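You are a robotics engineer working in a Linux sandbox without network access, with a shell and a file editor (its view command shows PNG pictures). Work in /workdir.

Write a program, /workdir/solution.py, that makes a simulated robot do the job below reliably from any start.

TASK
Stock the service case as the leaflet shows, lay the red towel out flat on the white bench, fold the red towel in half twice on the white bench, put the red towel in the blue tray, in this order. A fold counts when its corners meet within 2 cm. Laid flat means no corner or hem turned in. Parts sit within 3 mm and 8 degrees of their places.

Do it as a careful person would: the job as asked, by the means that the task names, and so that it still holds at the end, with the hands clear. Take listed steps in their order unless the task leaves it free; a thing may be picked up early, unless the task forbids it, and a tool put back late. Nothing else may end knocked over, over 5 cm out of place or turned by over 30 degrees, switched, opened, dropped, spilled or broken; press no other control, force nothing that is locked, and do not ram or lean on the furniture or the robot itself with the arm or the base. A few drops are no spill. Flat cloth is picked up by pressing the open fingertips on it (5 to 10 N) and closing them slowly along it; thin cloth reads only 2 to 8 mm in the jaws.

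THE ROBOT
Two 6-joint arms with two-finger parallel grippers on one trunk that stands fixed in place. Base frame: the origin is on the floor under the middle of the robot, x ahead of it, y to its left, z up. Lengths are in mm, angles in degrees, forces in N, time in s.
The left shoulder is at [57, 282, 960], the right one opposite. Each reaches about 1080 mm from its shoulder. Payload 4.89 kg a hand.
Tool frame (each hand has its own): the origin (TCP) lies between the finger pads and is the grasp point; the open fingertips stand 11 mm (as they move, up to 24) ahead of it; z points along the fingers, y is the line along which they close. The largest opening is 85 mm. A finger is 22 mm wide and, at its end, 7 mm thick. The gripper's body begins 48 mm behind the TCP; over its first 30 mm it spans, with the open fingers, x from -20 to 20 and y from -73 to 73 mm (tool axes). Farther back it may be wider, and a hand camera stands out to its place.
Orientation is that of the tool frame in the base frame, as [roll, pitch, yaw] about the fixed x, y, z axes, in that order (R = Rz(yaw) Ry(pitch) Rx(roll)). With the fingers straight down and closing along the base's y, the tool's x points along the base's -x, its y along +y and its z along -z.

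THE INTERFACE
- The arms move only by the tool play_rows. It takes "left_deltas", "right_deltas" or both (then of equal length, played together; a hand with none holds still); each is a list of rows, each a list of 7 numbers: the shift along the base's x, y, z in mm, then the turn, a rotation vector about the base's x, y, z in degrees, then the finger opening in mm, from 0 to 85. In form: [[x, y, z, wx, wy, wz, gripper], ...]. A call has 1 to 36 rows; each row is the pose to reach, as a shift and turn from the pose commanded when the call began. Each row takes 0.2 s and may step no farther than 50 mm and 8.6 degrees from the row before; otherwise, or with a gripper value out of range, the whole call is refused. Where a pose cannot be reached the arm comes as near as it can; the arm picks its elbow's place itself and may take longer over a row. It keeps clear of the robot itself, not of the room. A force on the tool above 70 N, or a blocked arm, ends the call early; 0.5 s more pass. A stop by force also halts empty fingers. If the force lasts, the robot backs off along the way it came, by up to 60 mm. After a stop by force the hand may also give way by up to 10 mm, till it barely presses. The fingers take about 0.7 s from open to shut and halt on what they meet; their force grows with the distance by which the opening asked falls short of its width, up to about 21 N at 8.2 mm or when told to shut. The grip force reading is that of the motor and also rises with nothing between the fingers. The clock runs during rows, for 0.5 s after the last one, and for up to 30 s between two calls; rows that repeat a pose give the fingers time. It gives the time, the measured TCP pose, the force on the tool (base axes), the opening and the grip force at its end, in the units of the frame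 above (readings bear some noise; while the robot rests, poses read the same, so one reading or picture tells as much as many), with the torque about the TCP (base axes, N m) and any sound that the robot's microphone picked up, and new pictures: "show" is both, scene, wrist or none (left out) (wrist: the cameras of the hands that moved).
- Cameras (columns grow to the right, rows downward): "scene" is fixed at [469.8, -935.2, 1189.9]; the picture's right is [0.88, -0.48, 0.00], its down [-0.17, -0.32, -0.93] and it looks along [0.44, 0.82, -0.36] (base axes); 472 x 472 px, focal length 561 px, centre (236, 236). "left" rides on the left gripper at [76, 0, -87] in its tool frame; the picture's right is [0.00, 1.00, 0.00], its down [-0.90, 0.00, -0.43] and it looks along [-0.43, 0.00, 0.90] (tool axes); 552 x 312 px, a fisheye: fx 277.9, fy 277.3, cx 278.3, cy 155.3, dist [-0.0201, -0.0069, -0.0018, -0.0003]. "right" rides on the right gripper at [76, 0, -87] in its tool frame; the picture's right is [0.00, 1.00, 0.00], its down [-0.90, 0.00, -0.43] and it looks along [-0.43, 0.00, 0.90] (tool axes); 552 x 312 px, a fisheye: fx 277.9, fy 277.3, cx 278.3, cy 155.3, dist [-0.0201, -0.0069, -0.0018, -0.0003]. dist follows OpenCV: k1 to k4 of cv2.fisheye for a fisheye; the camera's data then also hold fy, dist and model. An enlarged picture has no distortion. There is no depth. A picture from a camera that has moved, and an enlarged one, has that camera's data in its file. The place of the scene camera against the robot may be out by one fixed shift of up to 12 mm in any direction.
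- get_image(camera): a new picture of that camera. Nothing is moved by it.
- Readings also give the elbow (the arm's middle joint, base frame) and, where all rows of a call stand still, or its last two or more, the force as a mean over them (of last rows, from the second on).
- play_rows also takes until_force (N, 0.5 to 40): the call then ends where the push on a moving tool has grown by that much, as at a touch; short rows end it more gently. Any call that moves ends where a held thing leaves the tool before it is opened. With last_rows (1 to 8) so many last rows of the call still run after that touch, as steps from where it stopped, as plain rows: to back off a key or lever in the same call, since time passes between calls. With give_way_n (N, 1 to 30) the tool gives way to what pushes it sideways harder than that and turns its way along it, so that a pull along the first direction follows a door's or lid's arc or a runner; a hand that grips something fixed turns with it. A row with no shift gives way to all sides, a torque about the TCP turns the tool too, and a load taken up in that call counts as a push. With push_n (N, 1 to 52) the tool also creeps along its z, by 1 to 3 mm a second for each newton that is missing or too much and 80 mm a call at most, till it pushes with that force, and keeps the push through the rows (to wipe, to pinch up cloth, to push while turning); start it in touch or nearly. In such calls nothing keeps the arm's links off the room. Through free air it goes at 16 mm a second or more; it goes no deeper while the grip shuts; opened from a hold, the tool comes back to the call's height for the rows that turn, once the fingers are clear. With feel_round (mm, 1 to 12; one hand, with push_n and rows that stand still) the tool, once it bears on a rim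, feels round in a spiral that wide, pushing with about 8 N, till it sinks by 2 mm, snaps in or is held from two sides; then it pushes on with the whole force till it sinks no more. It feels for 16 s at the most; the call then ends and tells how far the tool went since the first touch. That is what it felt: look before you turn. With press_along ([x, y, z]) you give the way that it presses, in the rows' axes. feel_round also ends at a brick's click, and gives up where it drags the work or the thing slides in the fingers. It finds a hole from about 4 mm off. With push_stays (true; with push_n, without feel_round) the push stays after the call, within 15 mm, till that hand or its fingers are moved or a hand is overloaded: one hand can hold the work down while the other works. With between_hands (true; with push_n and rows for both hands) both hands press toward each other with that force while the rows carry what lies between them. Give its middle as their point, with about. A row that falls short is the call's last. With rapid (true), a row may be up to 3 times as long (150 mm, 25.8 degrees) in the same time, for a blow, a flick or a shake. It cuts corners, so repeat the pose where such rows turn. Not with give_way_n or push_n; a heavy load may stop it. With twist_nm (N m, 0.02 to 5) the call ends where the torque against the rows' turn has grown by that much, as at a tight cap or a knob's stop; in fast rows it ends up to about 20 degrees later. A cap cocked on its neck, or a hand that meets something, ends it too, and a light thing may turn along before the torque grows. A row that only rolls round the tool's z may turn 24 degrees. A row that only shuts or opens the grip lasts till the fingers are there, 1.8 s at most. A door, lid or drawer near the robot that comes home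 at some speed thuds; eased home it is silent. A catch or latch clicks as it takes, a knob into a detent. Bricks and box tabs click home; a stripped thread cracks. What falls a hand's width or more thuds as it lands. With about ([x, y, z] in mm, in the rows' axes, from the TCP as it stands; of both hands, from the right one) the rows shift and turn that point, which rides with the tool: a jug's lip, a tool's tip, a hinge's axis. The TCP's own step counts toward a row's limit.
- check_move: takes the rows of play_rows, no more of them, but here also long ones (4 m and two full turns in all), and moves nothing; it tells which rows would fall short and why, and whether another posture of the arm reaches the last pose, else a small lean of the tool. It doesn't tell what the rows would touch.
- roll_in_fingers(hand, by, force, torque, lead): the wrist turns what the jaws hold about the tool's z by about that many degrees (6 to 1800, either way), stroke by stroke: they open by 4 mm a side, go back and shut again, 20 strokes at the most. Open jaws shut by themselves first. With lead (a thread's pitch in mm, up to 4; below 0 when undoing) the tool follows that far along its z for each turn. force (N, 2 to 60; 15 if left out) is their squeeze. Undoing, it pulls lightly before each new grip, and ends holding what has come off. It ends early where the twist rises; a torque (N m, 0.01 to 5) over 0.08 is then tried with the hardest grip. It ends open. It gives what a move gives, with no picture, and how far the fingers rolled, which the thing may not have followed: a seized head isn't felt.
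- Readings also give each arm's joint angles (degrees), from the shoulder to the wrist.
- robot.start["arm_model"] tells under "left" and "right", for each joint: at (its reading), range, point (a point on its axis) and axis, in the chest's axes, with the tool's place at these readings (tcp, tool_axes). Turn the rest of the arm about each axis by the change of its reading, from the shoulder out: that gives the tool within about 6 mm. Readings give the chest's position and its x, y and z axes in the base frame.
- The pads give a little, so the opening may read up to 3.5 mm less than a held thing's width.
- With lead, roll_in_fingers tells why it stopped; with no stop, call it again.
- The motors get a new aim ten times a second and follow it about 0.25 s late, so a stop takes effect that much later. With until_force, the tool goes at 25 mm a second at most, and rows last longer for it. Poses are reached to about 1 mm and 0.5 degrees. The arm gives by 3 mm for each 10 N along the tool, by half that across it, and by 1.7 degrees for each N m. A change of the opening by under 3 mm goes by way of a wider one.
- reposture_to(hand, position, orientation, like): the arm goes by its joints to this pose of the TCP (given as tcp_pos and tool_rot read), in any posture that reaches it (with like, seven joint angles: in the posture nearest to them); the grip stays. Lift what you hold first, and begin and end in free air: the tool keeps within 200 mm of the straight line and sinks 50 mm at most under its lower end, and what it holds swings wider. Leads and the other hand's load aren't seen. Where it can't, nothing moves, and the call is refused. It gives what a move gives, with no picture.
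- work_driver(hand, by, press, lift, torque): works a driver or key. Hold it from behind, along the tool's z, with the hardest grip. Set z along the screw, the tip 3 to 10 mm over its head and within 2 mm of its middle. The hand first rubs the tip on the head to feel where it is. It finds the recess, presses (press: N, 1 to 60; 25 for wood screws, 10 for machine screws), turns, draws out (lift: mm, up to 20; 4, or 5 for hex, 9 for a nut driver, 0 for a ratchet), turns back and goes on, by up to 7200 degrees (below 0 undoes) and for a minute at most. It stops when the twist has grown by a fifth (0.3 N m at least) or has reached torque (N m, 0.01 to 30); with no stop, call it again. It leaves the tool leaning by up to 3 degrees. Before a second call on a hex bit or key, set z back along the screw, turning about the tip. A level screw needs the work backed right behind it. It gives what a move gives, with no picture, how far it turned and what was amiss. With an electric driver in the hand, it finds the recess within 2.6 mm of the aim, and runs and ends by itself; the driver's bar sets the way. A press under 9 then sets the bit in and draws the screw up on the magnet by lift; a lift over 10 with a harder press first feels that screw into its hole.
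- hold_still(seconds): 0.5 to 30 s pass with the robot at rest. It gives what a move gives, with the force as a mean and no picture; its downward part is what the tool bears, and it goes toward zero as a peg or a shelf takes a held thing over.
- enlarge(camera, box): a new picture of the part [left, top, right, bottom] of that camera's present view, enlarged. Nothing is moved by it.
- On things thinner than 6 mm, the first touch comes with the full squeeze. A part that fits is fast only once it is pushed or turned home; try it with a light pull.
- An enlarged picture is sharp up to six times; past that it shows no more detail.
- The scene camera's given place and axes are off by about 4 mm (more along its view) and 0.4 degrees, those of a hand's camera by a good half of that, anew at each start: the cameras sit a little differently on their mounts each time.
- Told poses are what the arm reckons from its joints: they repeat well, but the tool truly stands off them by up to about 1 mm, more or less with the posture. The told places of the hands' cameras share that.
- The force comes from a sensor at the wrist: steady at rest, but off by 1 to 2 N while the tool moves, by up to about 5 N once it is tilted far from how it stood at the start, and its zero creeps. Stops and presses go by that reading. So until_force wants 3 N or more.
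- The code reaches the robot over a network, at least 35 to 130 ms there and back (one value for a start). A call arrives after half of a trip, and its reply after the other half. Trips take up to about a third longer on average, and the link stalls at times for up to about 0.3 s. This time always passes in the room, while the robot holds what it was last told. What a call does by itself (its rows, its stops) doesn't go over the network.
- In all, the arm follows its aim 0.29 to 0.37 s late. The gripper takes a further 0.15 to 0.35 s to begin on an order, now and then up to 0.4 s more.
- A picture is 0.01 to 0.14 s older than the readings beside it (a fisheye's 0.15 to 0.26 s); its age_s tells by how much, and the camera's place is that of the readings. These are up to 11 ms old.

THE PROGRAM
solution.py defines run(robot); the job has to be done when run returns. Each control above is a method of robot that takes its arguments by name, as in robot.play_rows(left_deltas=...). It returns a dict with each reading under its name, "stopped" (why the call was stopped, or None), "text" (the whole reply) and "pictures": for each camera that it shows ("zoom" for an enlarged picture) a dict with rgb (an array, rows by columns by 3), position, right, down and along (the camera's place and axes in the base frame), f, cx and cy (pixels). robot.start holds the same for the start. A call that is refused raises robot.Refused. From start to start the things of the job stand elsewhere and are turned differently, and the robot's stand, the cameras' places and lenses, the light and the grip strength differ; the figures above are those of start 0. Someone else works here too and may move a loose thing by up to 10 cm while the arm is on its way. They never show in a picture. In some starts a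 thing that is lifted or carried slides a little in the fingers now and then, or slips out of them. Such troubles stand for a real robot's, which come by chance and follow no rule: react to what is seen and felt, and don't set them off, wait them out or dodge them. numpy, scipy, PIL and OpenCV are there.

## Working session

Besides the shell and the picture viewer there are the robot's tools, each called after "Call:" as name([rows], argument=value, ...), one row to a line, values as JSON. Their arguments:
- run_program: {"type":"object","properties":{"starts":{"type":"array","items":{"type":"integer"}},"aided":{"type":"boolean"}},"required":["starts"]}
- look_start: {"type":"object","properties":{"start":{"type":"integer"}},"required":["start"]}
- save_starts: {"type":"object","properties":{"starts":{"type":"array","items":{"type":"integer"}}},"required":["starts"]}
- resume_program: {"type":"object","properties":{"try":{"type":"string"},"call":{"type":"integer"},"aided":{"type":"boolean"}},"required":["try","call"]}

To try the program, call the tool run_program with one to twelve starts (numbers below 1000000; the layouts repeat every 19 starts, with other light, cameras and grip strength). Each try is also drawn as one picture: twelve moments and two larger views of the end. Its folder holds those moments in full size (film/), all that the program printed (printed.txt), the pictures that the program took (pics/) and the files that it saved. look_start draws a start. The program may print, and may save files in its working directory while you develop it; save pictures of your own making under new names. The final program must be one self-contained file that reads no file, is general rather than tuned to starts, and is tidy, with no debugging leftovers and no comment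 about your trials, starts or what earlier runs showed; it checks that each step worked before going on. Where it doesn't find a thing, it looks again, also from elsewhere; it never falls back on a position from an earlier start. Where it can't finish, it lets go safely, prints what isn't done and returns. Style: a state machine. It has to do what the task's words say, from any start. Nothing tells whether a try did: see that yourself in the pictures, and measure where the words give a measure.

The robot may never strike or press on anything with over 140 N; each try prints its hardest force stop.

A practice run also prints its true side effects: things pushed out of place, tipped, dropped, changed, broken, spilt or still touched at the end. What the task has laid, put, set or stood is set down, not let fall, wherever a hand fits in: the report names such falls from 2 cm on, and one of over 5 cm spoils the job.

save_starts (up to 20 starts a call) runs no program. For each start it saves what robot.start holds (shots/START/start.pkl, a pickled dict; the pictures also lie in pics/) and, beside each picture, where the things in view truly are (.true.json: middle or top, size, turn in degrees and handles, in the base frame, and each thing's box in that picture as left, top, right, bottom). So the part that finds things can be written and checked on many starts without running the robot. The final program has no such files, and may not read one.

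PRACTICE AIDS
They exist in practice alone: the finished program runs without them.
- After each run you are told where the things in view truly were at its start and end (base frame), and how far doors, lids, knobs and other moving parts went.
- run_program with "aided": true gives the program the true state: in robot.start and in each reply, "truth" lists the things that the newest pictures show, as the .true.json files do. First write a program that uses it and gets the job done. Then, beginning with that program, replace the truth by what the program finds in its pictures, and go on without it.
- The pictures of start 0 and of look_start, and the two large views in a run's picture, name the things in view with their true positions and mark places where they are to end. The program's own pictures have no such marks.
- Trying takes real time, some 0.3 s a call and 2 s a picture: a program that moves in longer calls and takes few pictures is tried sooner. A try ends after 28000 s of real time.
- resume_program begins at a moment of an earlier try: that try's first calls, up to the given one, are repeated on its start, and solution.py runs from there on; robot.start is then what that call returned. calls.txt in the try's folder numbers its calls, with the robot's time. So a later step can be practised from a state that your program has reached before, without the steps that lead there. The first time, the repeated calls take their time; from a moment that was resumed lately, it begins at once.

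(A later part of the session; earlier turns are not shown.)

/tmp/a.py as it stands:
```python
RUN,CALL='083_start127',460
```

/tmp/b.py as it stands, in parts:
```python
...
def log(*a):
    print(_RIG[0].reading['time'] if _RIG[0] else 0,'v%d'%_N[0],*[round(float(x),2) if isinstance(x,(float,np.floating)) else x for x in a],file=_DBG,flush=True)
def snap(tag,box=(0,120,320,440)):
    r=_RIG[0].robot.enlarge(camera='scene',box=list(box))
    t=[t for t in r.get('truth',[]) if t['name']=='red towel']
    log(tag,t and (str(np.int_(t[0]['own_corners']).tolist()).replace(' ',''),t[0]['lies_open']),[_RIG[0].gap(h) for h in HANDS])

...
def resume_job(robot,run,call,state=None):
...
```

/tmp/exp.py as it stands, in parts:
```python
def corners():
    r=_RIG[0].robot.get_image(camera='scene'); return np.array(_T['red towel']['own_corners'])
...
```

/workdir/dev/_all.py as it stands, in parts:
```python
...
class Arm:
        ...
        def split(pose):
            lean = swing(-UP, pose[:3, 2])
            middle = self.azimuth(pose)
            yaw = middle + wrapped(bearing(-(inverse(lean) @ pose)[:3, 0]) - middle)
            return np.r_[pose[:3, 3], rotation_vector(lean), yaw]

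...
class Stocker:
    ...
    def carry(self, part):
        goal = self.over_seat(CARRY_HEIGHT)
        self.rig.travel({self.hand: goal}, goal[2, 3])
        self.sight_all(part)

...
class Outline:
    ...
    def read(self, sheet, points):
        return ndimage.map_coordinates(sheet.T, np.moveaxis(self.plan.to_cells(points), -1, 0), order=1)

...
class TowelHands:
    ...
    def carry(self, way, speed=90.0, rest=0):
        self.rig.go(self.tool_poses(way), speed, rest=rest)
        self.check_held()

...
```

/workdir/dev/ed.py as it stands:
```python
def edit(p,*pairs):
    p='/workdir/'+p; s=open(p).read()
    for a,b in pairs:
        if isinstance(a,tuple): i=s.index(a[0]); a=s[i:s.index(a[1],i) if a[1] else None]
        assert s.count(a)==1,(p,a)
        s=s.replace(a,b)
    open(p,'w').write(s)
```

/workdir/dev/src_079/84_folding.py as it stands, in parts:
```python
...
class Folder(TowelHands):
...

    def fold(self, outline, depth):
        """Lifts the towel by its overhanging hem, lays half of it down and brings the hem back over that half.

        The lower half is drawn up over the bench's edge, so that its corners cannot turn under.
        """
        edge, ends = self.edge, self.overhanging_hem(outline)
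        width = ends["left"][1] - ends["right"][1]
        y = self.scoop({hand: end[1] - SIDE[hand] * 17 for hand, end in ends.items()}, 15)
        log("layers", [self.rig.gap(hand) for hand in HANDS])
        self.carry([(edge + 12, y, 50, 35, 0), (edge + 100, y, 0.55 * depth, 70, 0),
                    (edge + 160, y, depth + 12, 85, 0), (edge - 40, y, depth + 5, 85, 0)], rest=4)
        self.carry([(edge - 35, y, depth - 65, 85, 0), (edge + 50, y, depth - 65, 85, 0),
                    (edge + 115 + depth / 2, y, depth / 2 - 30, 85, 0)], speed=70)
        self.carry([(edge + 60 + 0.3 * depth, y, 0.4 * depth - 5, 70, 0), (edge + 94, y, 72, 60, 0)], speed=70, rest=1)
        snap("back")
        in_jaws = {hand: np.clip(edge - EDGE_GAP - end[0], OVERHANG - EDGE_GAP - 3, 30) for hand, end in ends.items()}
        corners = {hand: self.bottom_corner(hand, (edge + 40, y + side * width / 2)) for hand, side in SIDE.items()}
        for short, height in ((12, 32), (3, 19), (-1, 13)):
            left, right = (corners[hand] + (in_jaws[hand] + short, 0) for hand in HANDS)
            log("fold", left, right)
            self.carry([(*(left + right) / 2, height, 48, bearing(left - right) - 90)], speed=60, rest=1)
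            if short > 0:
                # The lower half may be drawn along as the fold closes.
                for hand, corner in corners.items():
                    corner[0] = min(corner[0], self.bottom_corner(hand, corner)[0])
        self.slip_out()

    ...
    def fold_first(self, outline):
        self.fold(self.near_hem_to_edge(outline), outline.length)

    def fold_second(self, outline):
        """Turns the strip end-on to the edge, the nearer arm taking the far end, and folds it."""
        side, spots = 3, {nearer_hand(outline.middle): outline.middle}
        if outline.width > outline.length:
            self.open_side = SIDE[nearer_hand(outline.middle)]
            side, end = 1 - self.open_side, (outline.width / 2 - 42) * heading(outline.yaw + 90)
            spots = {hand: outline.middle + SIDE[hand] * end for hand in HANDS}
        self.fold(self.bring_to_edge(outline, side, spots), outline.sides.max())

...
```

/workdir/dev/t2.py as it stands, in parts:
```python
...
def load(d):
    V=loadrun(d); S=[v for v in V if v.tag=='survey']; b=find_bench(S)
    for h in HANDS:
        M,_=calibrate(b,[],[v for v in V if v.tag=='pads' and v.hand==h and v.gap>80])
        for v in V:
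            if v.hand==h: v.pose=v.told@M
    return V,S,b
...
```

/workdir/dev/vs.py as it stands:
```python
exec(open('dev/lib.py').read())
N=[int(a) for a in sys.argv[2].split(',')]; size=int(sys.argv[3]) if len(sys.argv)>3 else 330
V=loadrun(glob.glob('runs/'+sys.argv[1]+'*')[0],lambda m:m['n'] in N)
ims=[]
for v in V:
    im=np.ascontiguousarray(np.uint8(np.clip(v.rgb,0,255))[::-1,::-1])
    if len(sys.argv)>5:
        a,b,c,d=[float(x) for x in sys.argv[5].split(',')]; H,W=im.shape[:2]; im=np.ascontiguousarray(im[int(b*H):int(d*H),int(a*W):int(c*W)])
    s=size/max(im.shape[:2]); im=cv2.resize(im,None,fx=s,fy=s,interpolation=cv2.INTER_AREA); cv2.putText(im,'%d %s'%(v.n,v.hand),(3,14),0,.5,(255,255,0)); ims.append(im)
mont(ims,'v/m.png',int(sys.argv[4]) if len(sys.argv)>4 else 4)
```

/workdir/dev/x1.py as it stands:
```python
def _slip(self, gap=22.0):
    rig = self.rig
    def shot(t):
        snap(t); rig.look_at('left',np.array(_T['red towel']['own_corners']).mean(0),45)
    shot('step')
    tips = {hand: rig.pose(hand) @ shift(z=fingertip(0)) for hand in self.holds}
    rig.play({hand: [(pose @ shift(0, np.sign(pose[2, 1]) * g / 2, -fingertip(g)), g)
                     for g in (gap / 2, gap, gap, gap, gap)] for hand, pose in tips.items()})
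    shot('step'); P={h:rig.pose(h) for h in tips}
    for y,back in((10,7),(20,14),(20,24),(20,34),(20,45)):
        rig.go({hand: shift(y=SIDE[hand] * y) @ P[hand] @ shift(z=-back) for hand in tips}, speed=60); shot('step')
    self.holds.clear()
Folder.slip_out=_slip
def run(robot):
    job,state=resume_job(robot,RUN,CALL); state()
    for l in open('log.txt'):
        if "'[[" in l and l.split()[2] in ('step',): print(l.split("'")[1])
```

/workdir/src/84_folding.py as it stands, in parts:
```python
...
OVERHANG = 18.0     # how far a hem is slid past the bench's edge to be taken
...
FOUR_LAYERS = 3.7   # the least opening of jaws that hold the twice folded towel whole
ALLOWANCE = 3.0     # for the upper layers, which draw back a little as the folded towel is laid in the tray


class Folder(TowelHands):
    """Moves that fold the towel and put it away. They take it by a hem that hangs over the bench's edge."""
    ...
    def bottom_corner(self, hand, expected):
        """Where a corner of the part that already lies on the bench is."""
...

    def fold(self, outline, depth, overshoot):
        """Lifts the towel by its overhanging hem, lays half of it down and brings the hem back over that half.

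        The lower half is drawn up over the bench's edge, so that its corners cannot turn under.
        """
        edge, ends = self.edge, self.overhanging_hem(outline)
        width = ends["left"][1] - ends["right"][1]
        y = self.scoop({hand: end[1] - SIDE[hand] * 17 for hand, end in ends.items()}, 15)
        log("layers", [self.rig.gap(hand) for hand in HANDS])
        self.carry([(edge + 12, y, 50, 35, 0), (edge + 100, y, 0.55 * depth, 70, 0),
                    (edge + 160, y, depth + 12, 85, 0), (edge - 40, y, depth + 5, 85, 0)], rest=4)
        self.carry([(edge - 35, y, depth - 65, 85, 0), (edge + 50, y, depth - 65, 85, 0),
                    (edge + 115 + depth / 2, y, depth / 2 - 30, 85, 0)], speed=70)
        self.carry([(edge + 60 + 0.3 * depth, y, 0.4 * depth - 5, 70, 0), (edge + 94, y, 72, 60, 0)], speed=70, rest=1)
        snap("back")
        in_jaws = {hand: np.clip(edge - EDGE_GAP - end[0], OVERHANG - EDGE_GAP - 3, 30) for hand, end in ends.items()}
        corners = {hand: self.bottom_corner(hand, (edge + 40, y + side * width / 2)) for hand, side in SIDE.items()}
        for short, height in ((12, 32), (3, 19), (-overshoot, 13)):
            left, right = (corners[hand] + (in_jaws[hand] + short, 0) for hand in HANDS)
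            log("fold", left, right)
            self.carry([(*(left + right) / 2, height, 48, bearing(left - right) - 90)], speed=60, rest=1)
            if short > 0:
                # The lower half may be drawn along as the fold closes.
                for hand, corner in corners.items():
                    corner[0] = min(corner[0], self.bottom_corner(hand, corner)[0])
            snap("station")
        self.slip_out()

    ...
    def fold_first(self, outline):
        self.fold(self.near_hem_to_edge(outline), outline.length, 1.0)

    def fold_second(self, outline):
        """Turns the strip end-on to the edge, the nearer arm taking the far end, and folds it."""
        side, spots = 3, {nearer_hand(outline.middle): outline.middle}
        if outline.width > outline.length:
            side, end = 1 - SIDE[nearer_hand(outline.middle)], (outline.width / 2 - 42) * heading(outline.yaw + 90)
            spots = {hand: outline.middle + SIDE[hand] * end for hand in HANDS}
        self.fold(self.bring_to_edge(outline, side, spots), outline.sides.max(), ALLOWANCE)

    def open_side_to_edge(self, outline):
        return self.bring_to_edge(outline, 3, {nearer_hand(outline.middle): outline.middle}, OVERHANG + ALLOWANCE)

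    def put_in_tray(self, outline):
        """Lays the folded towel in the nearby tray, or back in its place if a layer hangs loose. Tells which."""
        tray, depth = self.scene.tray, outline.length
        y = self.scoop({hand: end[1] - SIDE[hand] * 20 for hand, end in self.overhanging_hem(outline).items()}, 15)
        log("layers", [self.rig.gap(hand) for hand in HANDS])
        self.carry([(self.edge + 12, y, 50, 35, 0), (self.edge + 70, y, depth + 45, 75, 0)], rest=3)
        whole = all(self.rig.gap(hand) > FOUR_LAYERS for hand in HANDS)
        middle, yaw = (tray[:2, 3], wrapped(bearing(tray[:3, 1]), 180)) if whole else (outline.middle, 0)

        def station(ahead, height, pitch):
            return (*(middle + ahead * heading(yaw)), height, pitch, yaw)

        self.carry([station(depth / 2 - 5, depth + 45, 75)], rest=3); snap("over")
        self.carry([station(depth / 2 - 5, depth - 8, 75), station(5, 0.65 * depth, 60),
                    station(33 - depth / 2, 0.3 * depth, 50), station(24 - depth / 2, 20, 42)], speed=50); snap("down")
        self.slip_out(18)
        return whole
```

View /workdir/v/m.png

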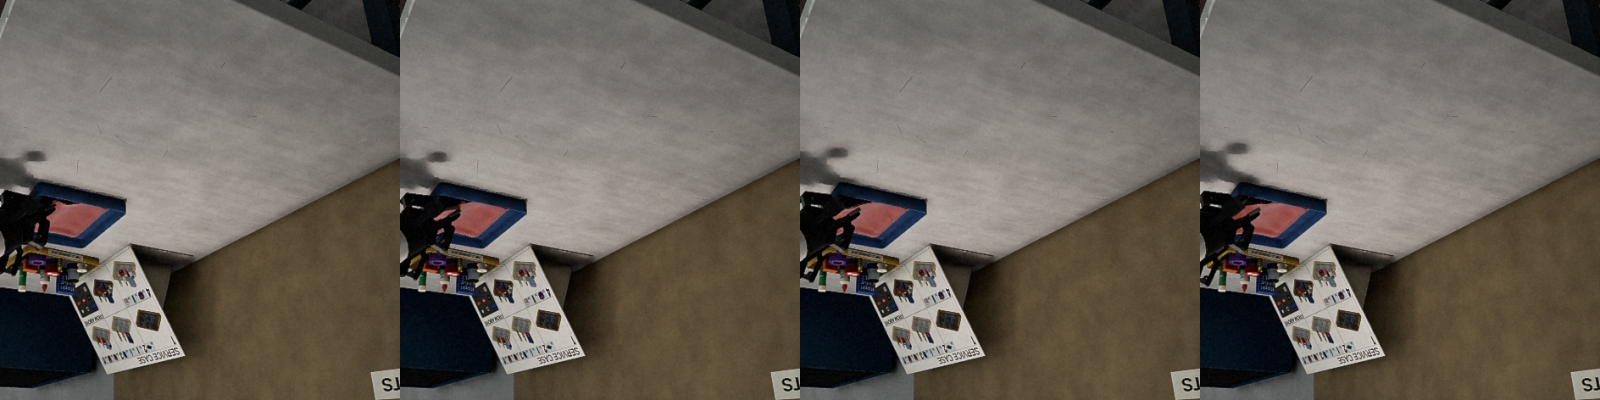

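```bash
cd /workdir && sed -i "s/rig.look_at('left',np.array(_T\['red towel'\]\['own_corners'\]).mean(0),45)/rig.look('left',[158,50,398,290])/" dev/x1.py && dev/mk.sh /tmp/a.py dev/x1.py && sed -n '/def look_at/,/^$/p;/def look(/,/^$/p;/def go(/,/^$/p;/def move(/,/^$/p;/def play(/,/^$/p' src/20_robot.py; grep -n "def fingertip" -A4 src/*.py; grep -n "^TRAY" -A3 src/*.py
```

```text
    def play(self, tracks, **options):
        """Plays, for each hand, a list of (pose, opening). Returns why it stopped early, or None."""
        count = len(next(iter(tracks.values())))
        origin = {hand: self.pose(hand) for hand in tracks}
        done = 0
        while done < count:
            rows = {hand: [] for hand in tracks}
            for index in range(done, min(done + 36, count)):
                for hand, track in tracks.items():
                    pose, self.grip[hand] = track[index]
                    rows[hand].append([float(v) for v in (
                        *(pose[:3, 3] - origin[hand][:3, 3]),
                        *rotation_vector(pose @ inverse(origin[hand])), self.grip[hand])])
                done = index + 1
                if any(length(np.array(r[-1][3:6])) > 120 for r in rows.values()):
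                    break
            self.reading = self.robot.play_rows(**{hand + "_deltas": r for hand, r in rows.items()}, **options)
            if self.reading["stopped"]:
                return self.reading["stopped"]
            origin = {hand: track[done - 1][0] for hand, track in tracks.items()}
        return None

    def move(self, goals, speed=220.0, grip=None, rest=0, **options):
        """Moves hands together along straight lines through their goal poses."""
        goals = {hand: [self.pose(hand), *np.reshape(poses, (-1, 4, 4))] for hand, poses in goals.items()}
        tracks = {hand: [] for hand in goals}
        for leg in range(1, len(next(iter(goals.values())))):
            paths = {hand: self.arm[hand].path(*poses[leg - 1:leg + 1]) for hand, poses in goals.items()}
            count = max(int(np.ceil(max(way / (0.2 * speed), angle / 7.5, 1))) for _, way, angle in paths.values())
            for hand, (at, _, _) in paths.items():
                opening = self.grip[hand] if grip is None else grip
                tracks[hand] += [(at(row / count), opening) for row in range(1, count + 1)]
        return self.play({hand: track + track[-1:] * rest for hand, track in tracks.items()}, **options)

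    def go(self, goals, speed=220.0, grip=None, rest=0):
        """A move through free air, which has to arrive."""
        stopped = self.move(goals, speed, grip, rest)
        for hand, poses in goals.items():
            if stopped or length((self.pose(hand) - np.reshape(poses, (-1, 4, 4))[-1])[:3, 3]) > 8:
                raise Trouble(stopped or f"the {hand} hand did not get where it was sent")

    def look(self, hand, box):
        """An enlarged picture of a part of the hand camera's view."""
        picture = self.robot.enlarge(camera=hand, box=[int(v) for v in box])["pictures"]["zoom"]
        return View(picture, hand, self.pose(hand), self.gap(hand), self.mount[hand], self.mount_error[hand], self.balance[hand])

    def look_at(self, hand, points, margin=15.0):
        """An enlarged picture that holds these points with a margin round them."""
        lens = self.lens[hand]
        seen = placed(inverse(self.pose(hand) @ self.mount[hand]), np.reshape(points, (-1, 3)))
        angle = np.radians(angle_between(seen, UP))
        angle = angle * np.polyval([*lens["dist"][::-1], 1], angle ** 2)
        pixels = unit(seen[:, :2]) * angle[:, None] * lens["f"] + (lens["cx"], lens["cy"])
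        size = np.array(lens["rgb"].shape[1::-1])
        middle = np.clip((pixels.max(0) + pixels.min(0)) / 2, 30, size - 30)
        half = np.maximum(np.ptp(pixels, axis=0) / 2 + margin * lens["f"] / length(seen).mean(), 46)
        return self.look(hand, [*np.maximum(middle - half, 0), *np.minimum(middle + half, size)])

src/20_robot.py:22:def fingertip(gap):
src/20_robot.py-23-    """How far the fingertips stand ahead of the TCP at this opening."""
src/20_robot.py-24-    return np.sqrt(57.0 ** 2 - (gap / 2 - 5.5) ** 2) - 33.0
src/20_robot.py-25-
src/20_robot.py-26-
src/30_shapes.py:221:TRAY = Shape(Block("blue", 0, 30, (115, 95), 4, footed=False, corner=14), step=5.0)
src/30_shapes.py-222-BENCH_HALF = (345.0, 610.0)
src/30_shapes.py-223-BENCH = Shape(Block("any", -30, 0, BENCH_HALF, footed=False), step=10.0)
src/30_shapes.py-224-BENCH_HEIGHT = 740.0
```

Call:
resume_program(try="083_start127", call=460, aided=true)

```text
start 127: the program ran to its end; ended at 815 s after 35 calls; force stops 0; side effects: none; picture: runs/085_start127/film.png
truly, at the start (base frame, mm): service case middle [938.0, -231.0, 756.0], turned 175.0 degrees; belt carton middle [738.0, -261.0, 775.0], turned 21.0 degrees; rod oil bottle middle [747.0, -359.0, 778.0], turned 102.0 degrees; swab tube middle [785.0, -204.0, 781.0], turned -109.0 degrees; spare feed motor middle [772.0, -409.0, 769.0], turned 79.0 degrees; grease pot middle [704.0, -170.0, 758.0], turned 46.0 degrees; fuse carton middle [659.0, -233.0, 760.0], turned -47.0 degrees; flanged idler middle [774.0, -150.0, 749.0], turned -97.0 degrees; idler spring middle [877.0, -410.0, 761.0], turned 27.0 degrees; small tape roll middle [885.0, -16.0, 749.0], turned 82.0 degrees; red towel middle [761.0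, 425.0, 759.0], its own corners [[731.0, 444.0, 741.0], [691.0, 308.0, 744.0], [769.0, 327.0, 755.0], [871.0, 511.0, 741.0]], 28% lying open; white bench top [945.0, 50.0, 740.0], turned -90.0 degrees; blue tray top [1051.0, 384.0, 744.0], turned -76.0 degrees; spring stand middle [655.0, -375.0, 749.0], turned 0.0 degrees
truly, at the end (base frame, mm): service case middle [938.0, -232.0, 756.0], turned 175.0 degrees; belt carton middle [998.0, -284.0, 780.0], turned -5.0 degrees; rod oil bottle middle [934.0, -279.0, 783.0], turned 103.0 degrees; swab tube middle [870.0, -273.0, 786.0], turned -120.0 degrees; spare feed motor middle [1002.0, -238.0, 774.0], turned 43.0 degrees; grease pot middle [938.0, -232.0, 763.0], turned -5.0 degrees; fuse carton middle [874.0, -226.0, 765.0], turned -5.0 degrees; flanged idler middle [1006.0, -191.0, 766.0], turned -149.0 degrees; idler spring middle [942.0, -185.0, 766.0], turned 83.0 degrees; small tape roll middle [879.0, -179.0, 766.0], turned 158.0 degrees; red towel middle [844.0, 63.0, 749.0], its own corners [[774.0, 144.0, 748.0], [769.0, 140.0, 745.0], [789.0, 150.0, 748.0], [771.0, 148.0, 745.0]], 26% lying open; white bench top [945.0, 50.0, 740.0], turned -90.0 degrees; blue tray top [856.0, 60.0, 744.0], turned -90.0 degrees; blue tray middle [856.0, 60.0, 755.0], turned -90.0 degrees; spring stand middle [655.0, -375.0, 749.0], turned 0.0 degrees
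[[789,148,775],[785,144,775],[800,150,763],[798,150,764]]
[[786,146,778],[785,142,777],[800,149,767],[797,149,768]]
[[783,143,782],[781,140,781],[797,148,771],[794,148,772]]
[[780,142,779],[776,140,770],[795,147,771],[793,147,771]]
[[774,144,748],[769,140,745],[789,150,748],[771,148,745]]
[[774,144,748],[769,140,745],[789,150,748],[771,148,745]]
[[774,144,748],[769,140,745],[789,150,748],[771,148,745]]
```

```bash
cd /workdir && python3 dev/vs.py 085 2,3,4,5,6,8 400 3
```

```text
(no output)
```

View /workdir/v/m.png

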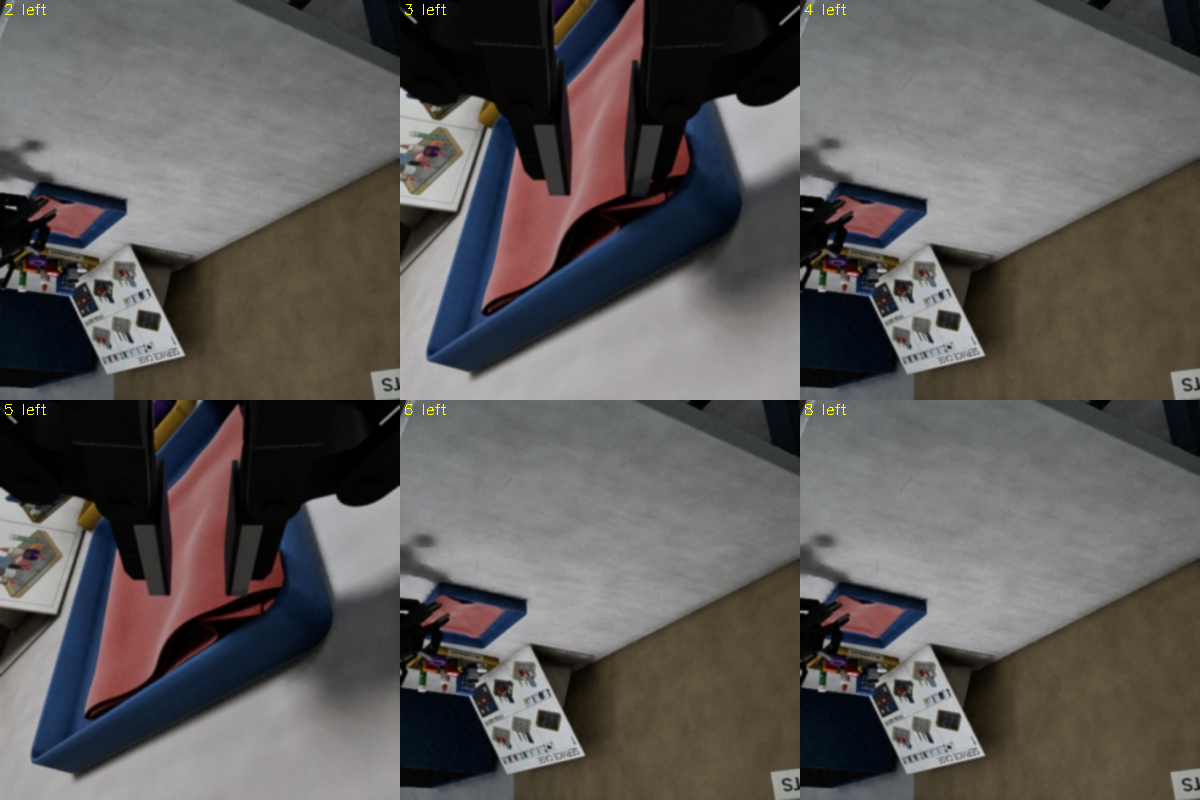

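```bash
cd /workdir && cat > dev/cu.py <<'E'
import cv2,glob,numpy as np,sys,json
F=[f for f in sorted(glob.glob('/workdir/runs/'+sys.argv[1]+'*/pics/*zoom*.png')) if json.load(open(f[:-3]+'json'))['position'][1]>-800]
print(len(F))
s=int(sys.argv[3]) if len(sys.argv)>3 else 400
cv2.imwrite('/workdir/v/m.png',np.hstack([cv2.resize(cv2.imread(F[int(i)]),(s,s),interpolation=cv2.INTER_AREA)[::-1,::-1] for i in sys.argv[2].split(',')]))
E
python3 dev/cu.py 085 2,3,5,6
```

```text
21
```

View /workdir/v/m.png

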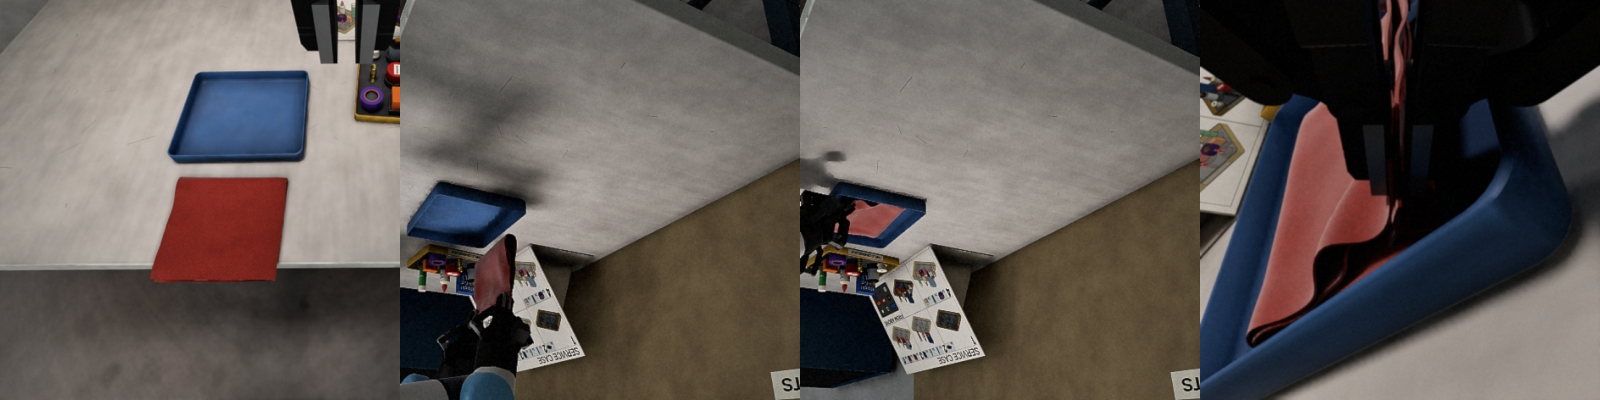

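```bash
cd /workdir && cat > /tmp/e.py <<'E'
exec(open('dev/ed.py').read())
edit('src/84_folding.py',
('''station(depth / 2 - 5, depth - 8, 75), station(5, 0.65 * depth, 60),
                    station(33 - depth / 2, 0.3 * depth, 50), station(24 - depth / 2, 20, 42)]''',
'''station(70, depth - 8, 75), station(88, depth - 12, 75), station(80, depth - 26, 75),
                    station(30, 0.58 * depth, 60), station(-25, 0.3 * depth, 48), station(-56, 20, 42)]'''),
('station(depth / 2 - 5, depth + 45, 75)','station(70, depth + 45, 75)'))
E
python3 /tmp/e.py; cat > dev/x1.py <<'E'
_so=Folder.slip_out
def _slip(self, gap=22.0):
    def shot(t):
        snap('step'); _im.append(cv2.resize(self.rig.robot.enlarge(camera='left',box=[158,50,398,290])['pictures']['zoom']['rgb'][::-1,::-1,::-1],(330,330),interpolation=cv2.INTER_AREA))
    shot('step'); _so(self,gap); shot('step')
_im=[]
Folder.slip_out=_slip
def run(robot):
    job,state=resume_job(robot,RUN,CALL)
    while state!=job.return_tray and state!=job.make_room: state=state()
    cv2.imwrite('cu.png',np.hstack(_im))
    for l in open('log.txt'):
        if "'[[" in l and l.split()[2] in ('step',): print(l.split("'")[1])
        elif 'in tray [' in l: print(l)
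E
dev/mk.sh /tmp/a.py dev/x1.py
```

```text
(no output)
```

Call:
resume_program(try="083_start127", call=460, aided=true)

```text
start 127: the program ran to its end; ended at 811 s after 21 calls; force stops 0; side effects: none; picture: runs/086_start127/film.png
truly, at the start (base frame, mm): service case middle [938.0, -231.0, 756.0], turned 175.0 degrees; belt carton middle [738.0, -261.0, 775.0], turned 21.0 degrees; rod oil bottle middle [747.0, -359.0, 778.0], turned 102.0 degrees; swab tube middle [785.0, -204.0, 781.0], turned -109.0 degrees; spare feed motor middle [772.0, -409.0, 769.0], turned 79.0 degrees; grease pot middle [704.0, -170.0, 758.0], turned 46.0 degrees; fuse carton middle [659.0, -233.0, 760.0], turned -47.0 degrees; flanged idler middle [774.0, -150.0, 749.0], turned -97.0 degrees; idler spring middle [877.0, -410.0, 761.0], turned 27.0 degrees; small tape roll middle [885.0, -16.0, 749.0], turned 82.0 degrees; red towel middle [761.0, 425.0, 759.0], its own corners [[731.0, 444.0, 741.0], [691.0, 308.0, 744.0], [769.0, 327.0, 755.0], [871.0, 511.0, 741.0]], 28% lying open; white bench top [945.0, 50.0, 740.0], turned -90.0 degrees; blue tray top [1051.0, 384.0, 744.0], turned -76.0 degrees; spring stand middle [655.0, -375.0, 749.0], turned 0.0 degrees
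truly, at the end (base frame, mm): service case middle [938.0, -232.0, 756.0], turned 175.0 degrees; belt carton middle [998.0, -284.0, 780.0], turned -5.0 degrees; rod oil bottle middle [934.0, -279.0, 783.0], turned 103.0 degrees; swab tube middle [870.0, -273.0, 786.0], turned -120.0 degrees; spare feed motor middle [1002.0, -238.0, 774.0], turned 43.0 degrees; grease pot middle [938.0, -232.0, 763.0], turned -5.0 degrees; fuse carton middle [874.0, -226.0, 765.0], turned -5.0 degrees; flanged idler middle [1006.0, -191.0, 766.0], turned -149.0 degrees; idler spring middle [942.0, -185.0, 766.0], turned 83.0 degrees; small tape roll middle [879.0, -179.0, 766.0], turned 158.0 degrees; red towel middle [848.0, 62.0, 748.0], its own corners [[777.0, 147.0, 749.0], [771.0, 143.0, 745.0], [786.0, 151.0, 747.0], [784.0, 151.0, 745.0]], 26% lying open; white bench top [945.0, 50.0, 740.0], turned -90.0 degrees; blue tray top [854.0, 60.0, 744.0], turned -89.0 degrees; blue tray middle [854.0, 60.0, 755.0], turned -89.0 degrees; spring stand middle [655.0, -375.0, 749.0], turned 0.0 degrees
[[784,148,773],[780,144,773],[795,150,761],[792,150,762]]
[[777,147,749],[771,143,745],[786,151,747],[784,151,745]]
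810.8 v3 in tray [-89.1 -85.5] [94.8 73.1] 27820.0
```

View /workdir/runs/086_start127/cu.png

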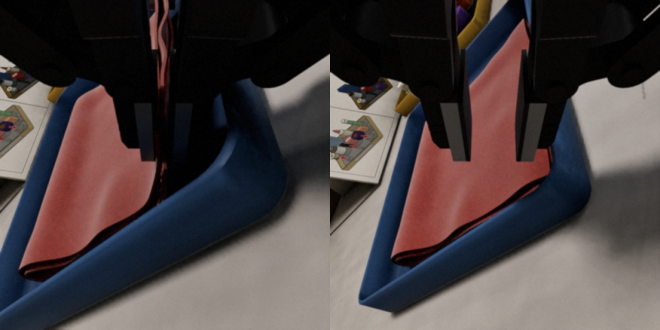

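```bash
cd /workdir && cat > dev/track.py <<'E'
import sys,glob,ast,re,numpy as np
for d in sorted(glob.glob('/workdir/runs/'+sys.argv[1]+'*/log.txt')):
    out=[]; pend=[]; rows={}
    def flush():
        for h,r in rows.items():
            if r: out.append(h[0]+' '+' '.join('%+d%s'%(t-r[0][0],'' if m is None else '(%+d)'%round(m-t)) for t,m in r[1:]))
        rows.clear()
    for l in open(d):
        w=l.split()
        if w[2]=='corner': pend.append((w[3],np.array(re.findall(r'\[(.*?)\]',l)[0].split(),float)))
        if w[2] in('back','station','folded') and "'[[" in l:
            a=np.array(ast.literal_eval(l.split("'")[1]))+.5
            if w[2]=='back':
                flush(); low=np.argsort(a[:,2])[:2]; side={}
                if np.ptp(a[:,1])>100: side={'left':low[[a[low,1].argmax()]],'right':low[[a[low,1].argmin()]]}
                else: side={'left':low}
                rows.update({h:[] for h in side})
            for h in rows:
                m=[p for g,p in pend if g==h]
                rows[h].append((a[side[h],0].min(),m[-1][0] if m and w[2]=='station' else None))
            pend=[]
            if w[2]=='folded': flush()
    print(d.split('start')[1][:-8],' | '.join(out))
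E
python3 dev/track.py 083
```

```text
120 l +0(-1) +0(-2) +0 +0 | r +0(-1) +0(+0) +0 -1 | l +0(+0) +5(-1) +4 +4
121 l +0(+0) +0(+0) +0 +0 | r +0(+1) +0(+0) -5 -5 | l +0(+0) +0(-1) -2 -2
122 l +0(+0) +0(+0) +0 +0 | r +0(+0) -1(+0) -5 -5 | l +0(+0) -1(+0) -2 -2
123 l +0(+1) +0(+1) -1 +0 | r +0(+0) +0(+0) -2 -3 | l +0(+3) +0(+2) -3 -2
124 l +0(+1) +0(+1) +0 -1 | r +0(+1) +0(+1) -5 -5 | l +0(+3) +0(+3) -2 -2
125 l +0(+1) +0(+1) +0 +0 | r +0(+1) +0(+1) +0 +0 | l +0(+1) +0(+0) +0 +0
126 l +0(+0) +0(-1) -3 -3 | r +0(+13) +0(+15) -3 -3 | l +0(-1) -1(+0) -3 -3
127 l +0(+1) +0(+1) -1 -1 | r +0(+0) +0(+0) -1 -1 | l +0(+1) +0(+2) +7 +6
128 l +0(+0) +0(+0) +0 +0 | r +0(+1) +0(+0) -4 -4 | l +0(+0) +0(+0) +0 +0
129 l +0(+0) +0(+0) -1 -1 | r +0(+1) +0(+1) -3 -3 | l +0(+1) +0(+0) +0 -1
```

```bash
cd /workdir && cat > /tmp/e.py <<'E'
exec(open('dev/ed.py').read())
edit('src/84_folding.py',
('''ALLOWANCE = 3.0     # for the upper layers, which draw back a little as the folded towel is laid in the tray
''',''),
('''    def fold(self, outline, depth, overshoot):''','''    def fold(self, outline, depth):'''),
('(-overshoot, 13)','(-1, 13)'),
('outline.length, 1.0)','outline.length)'),
('outline.sides.max(), ALLOWANCE)','outline.sides.max())'),
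(', OVERHANG + ALLOWANCE)',', OVERHANG + 2)'),
('''                    corner[0] = min(corner[0], self.bottom_corner(hand, corner)[0])
''','''                    corner[0] = min(corner[0] + 5, self.bottom_corner(hand, corner)[0])
            log("last", short < 0 and [self.bottom_corner(hand, corner) for hand, corner in corners.items()])
'''),
('''        self.carry([station(70, depth + 45, 75)], rest=3); snap("over")
''','''        self.carry([station(70, depth + 45, 75)], rest=3); snap("over")
        # The far end lands at the far wall, so that the last bit of the way draws the layers straight.
'''),
('station(-25, 0.3 * depth, 48), station(-56, 20, 42)','station(-25, 0.3 * depth, 48), station(-52, 20, 42)'))
E
python3 /tmp/e.py; sed -n '/def put_in_tray/,$p' src/84_folding.py; dev/mk.sh
```

```text
    def put_in_tray(self, outline):
        """Lays the folded towel in the nearby tray, or back in its place if a layer hangs loose. Tells which."""
        tray, depth = self.scene.tray, outline.length
        y = self.scoop({hand: end[1] - SIDE[hand] * 20 for hand, end in self.overhanging_hem(outline).items()}, 15)
        log("layers", [self.rig.gap(hand) for hand in HANDS])
        self.carry([(self.edge + 12, y, 50, 35, 0), (self.edge + 70, y, depth + 45, 75, 0)], rest=3)
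        whole = all(self.rig.gap(hand) > FOUR_LAYERS for hand in HANDS)
        middle, yaw = (tray[:2, 3], wrapped(bearing(tray[:3, 1]), 180)) if whole else (outline.middle, 0)

        def station(ahead, height, pitch):
            return (*(middle + ahead * heading(yaw)), height, pitch, yaw)

        self.carry([station(70, depth + 45, 75)], rest=3); snap("over")
        # The far end lands at the far wall, so that the last bit of the way draws the layers straight.
        self.carry([station(70, depth - 8, 75), station(88, depth - 12, 75), station(80, depth - 26, 75),
                    station(30, 0.58 * depth, 60), station(-25, 0.3 * depth, 48), station(-52, 20, 42)], speed=50); snap("down")
        self.slip_out(18)
        return whole
```

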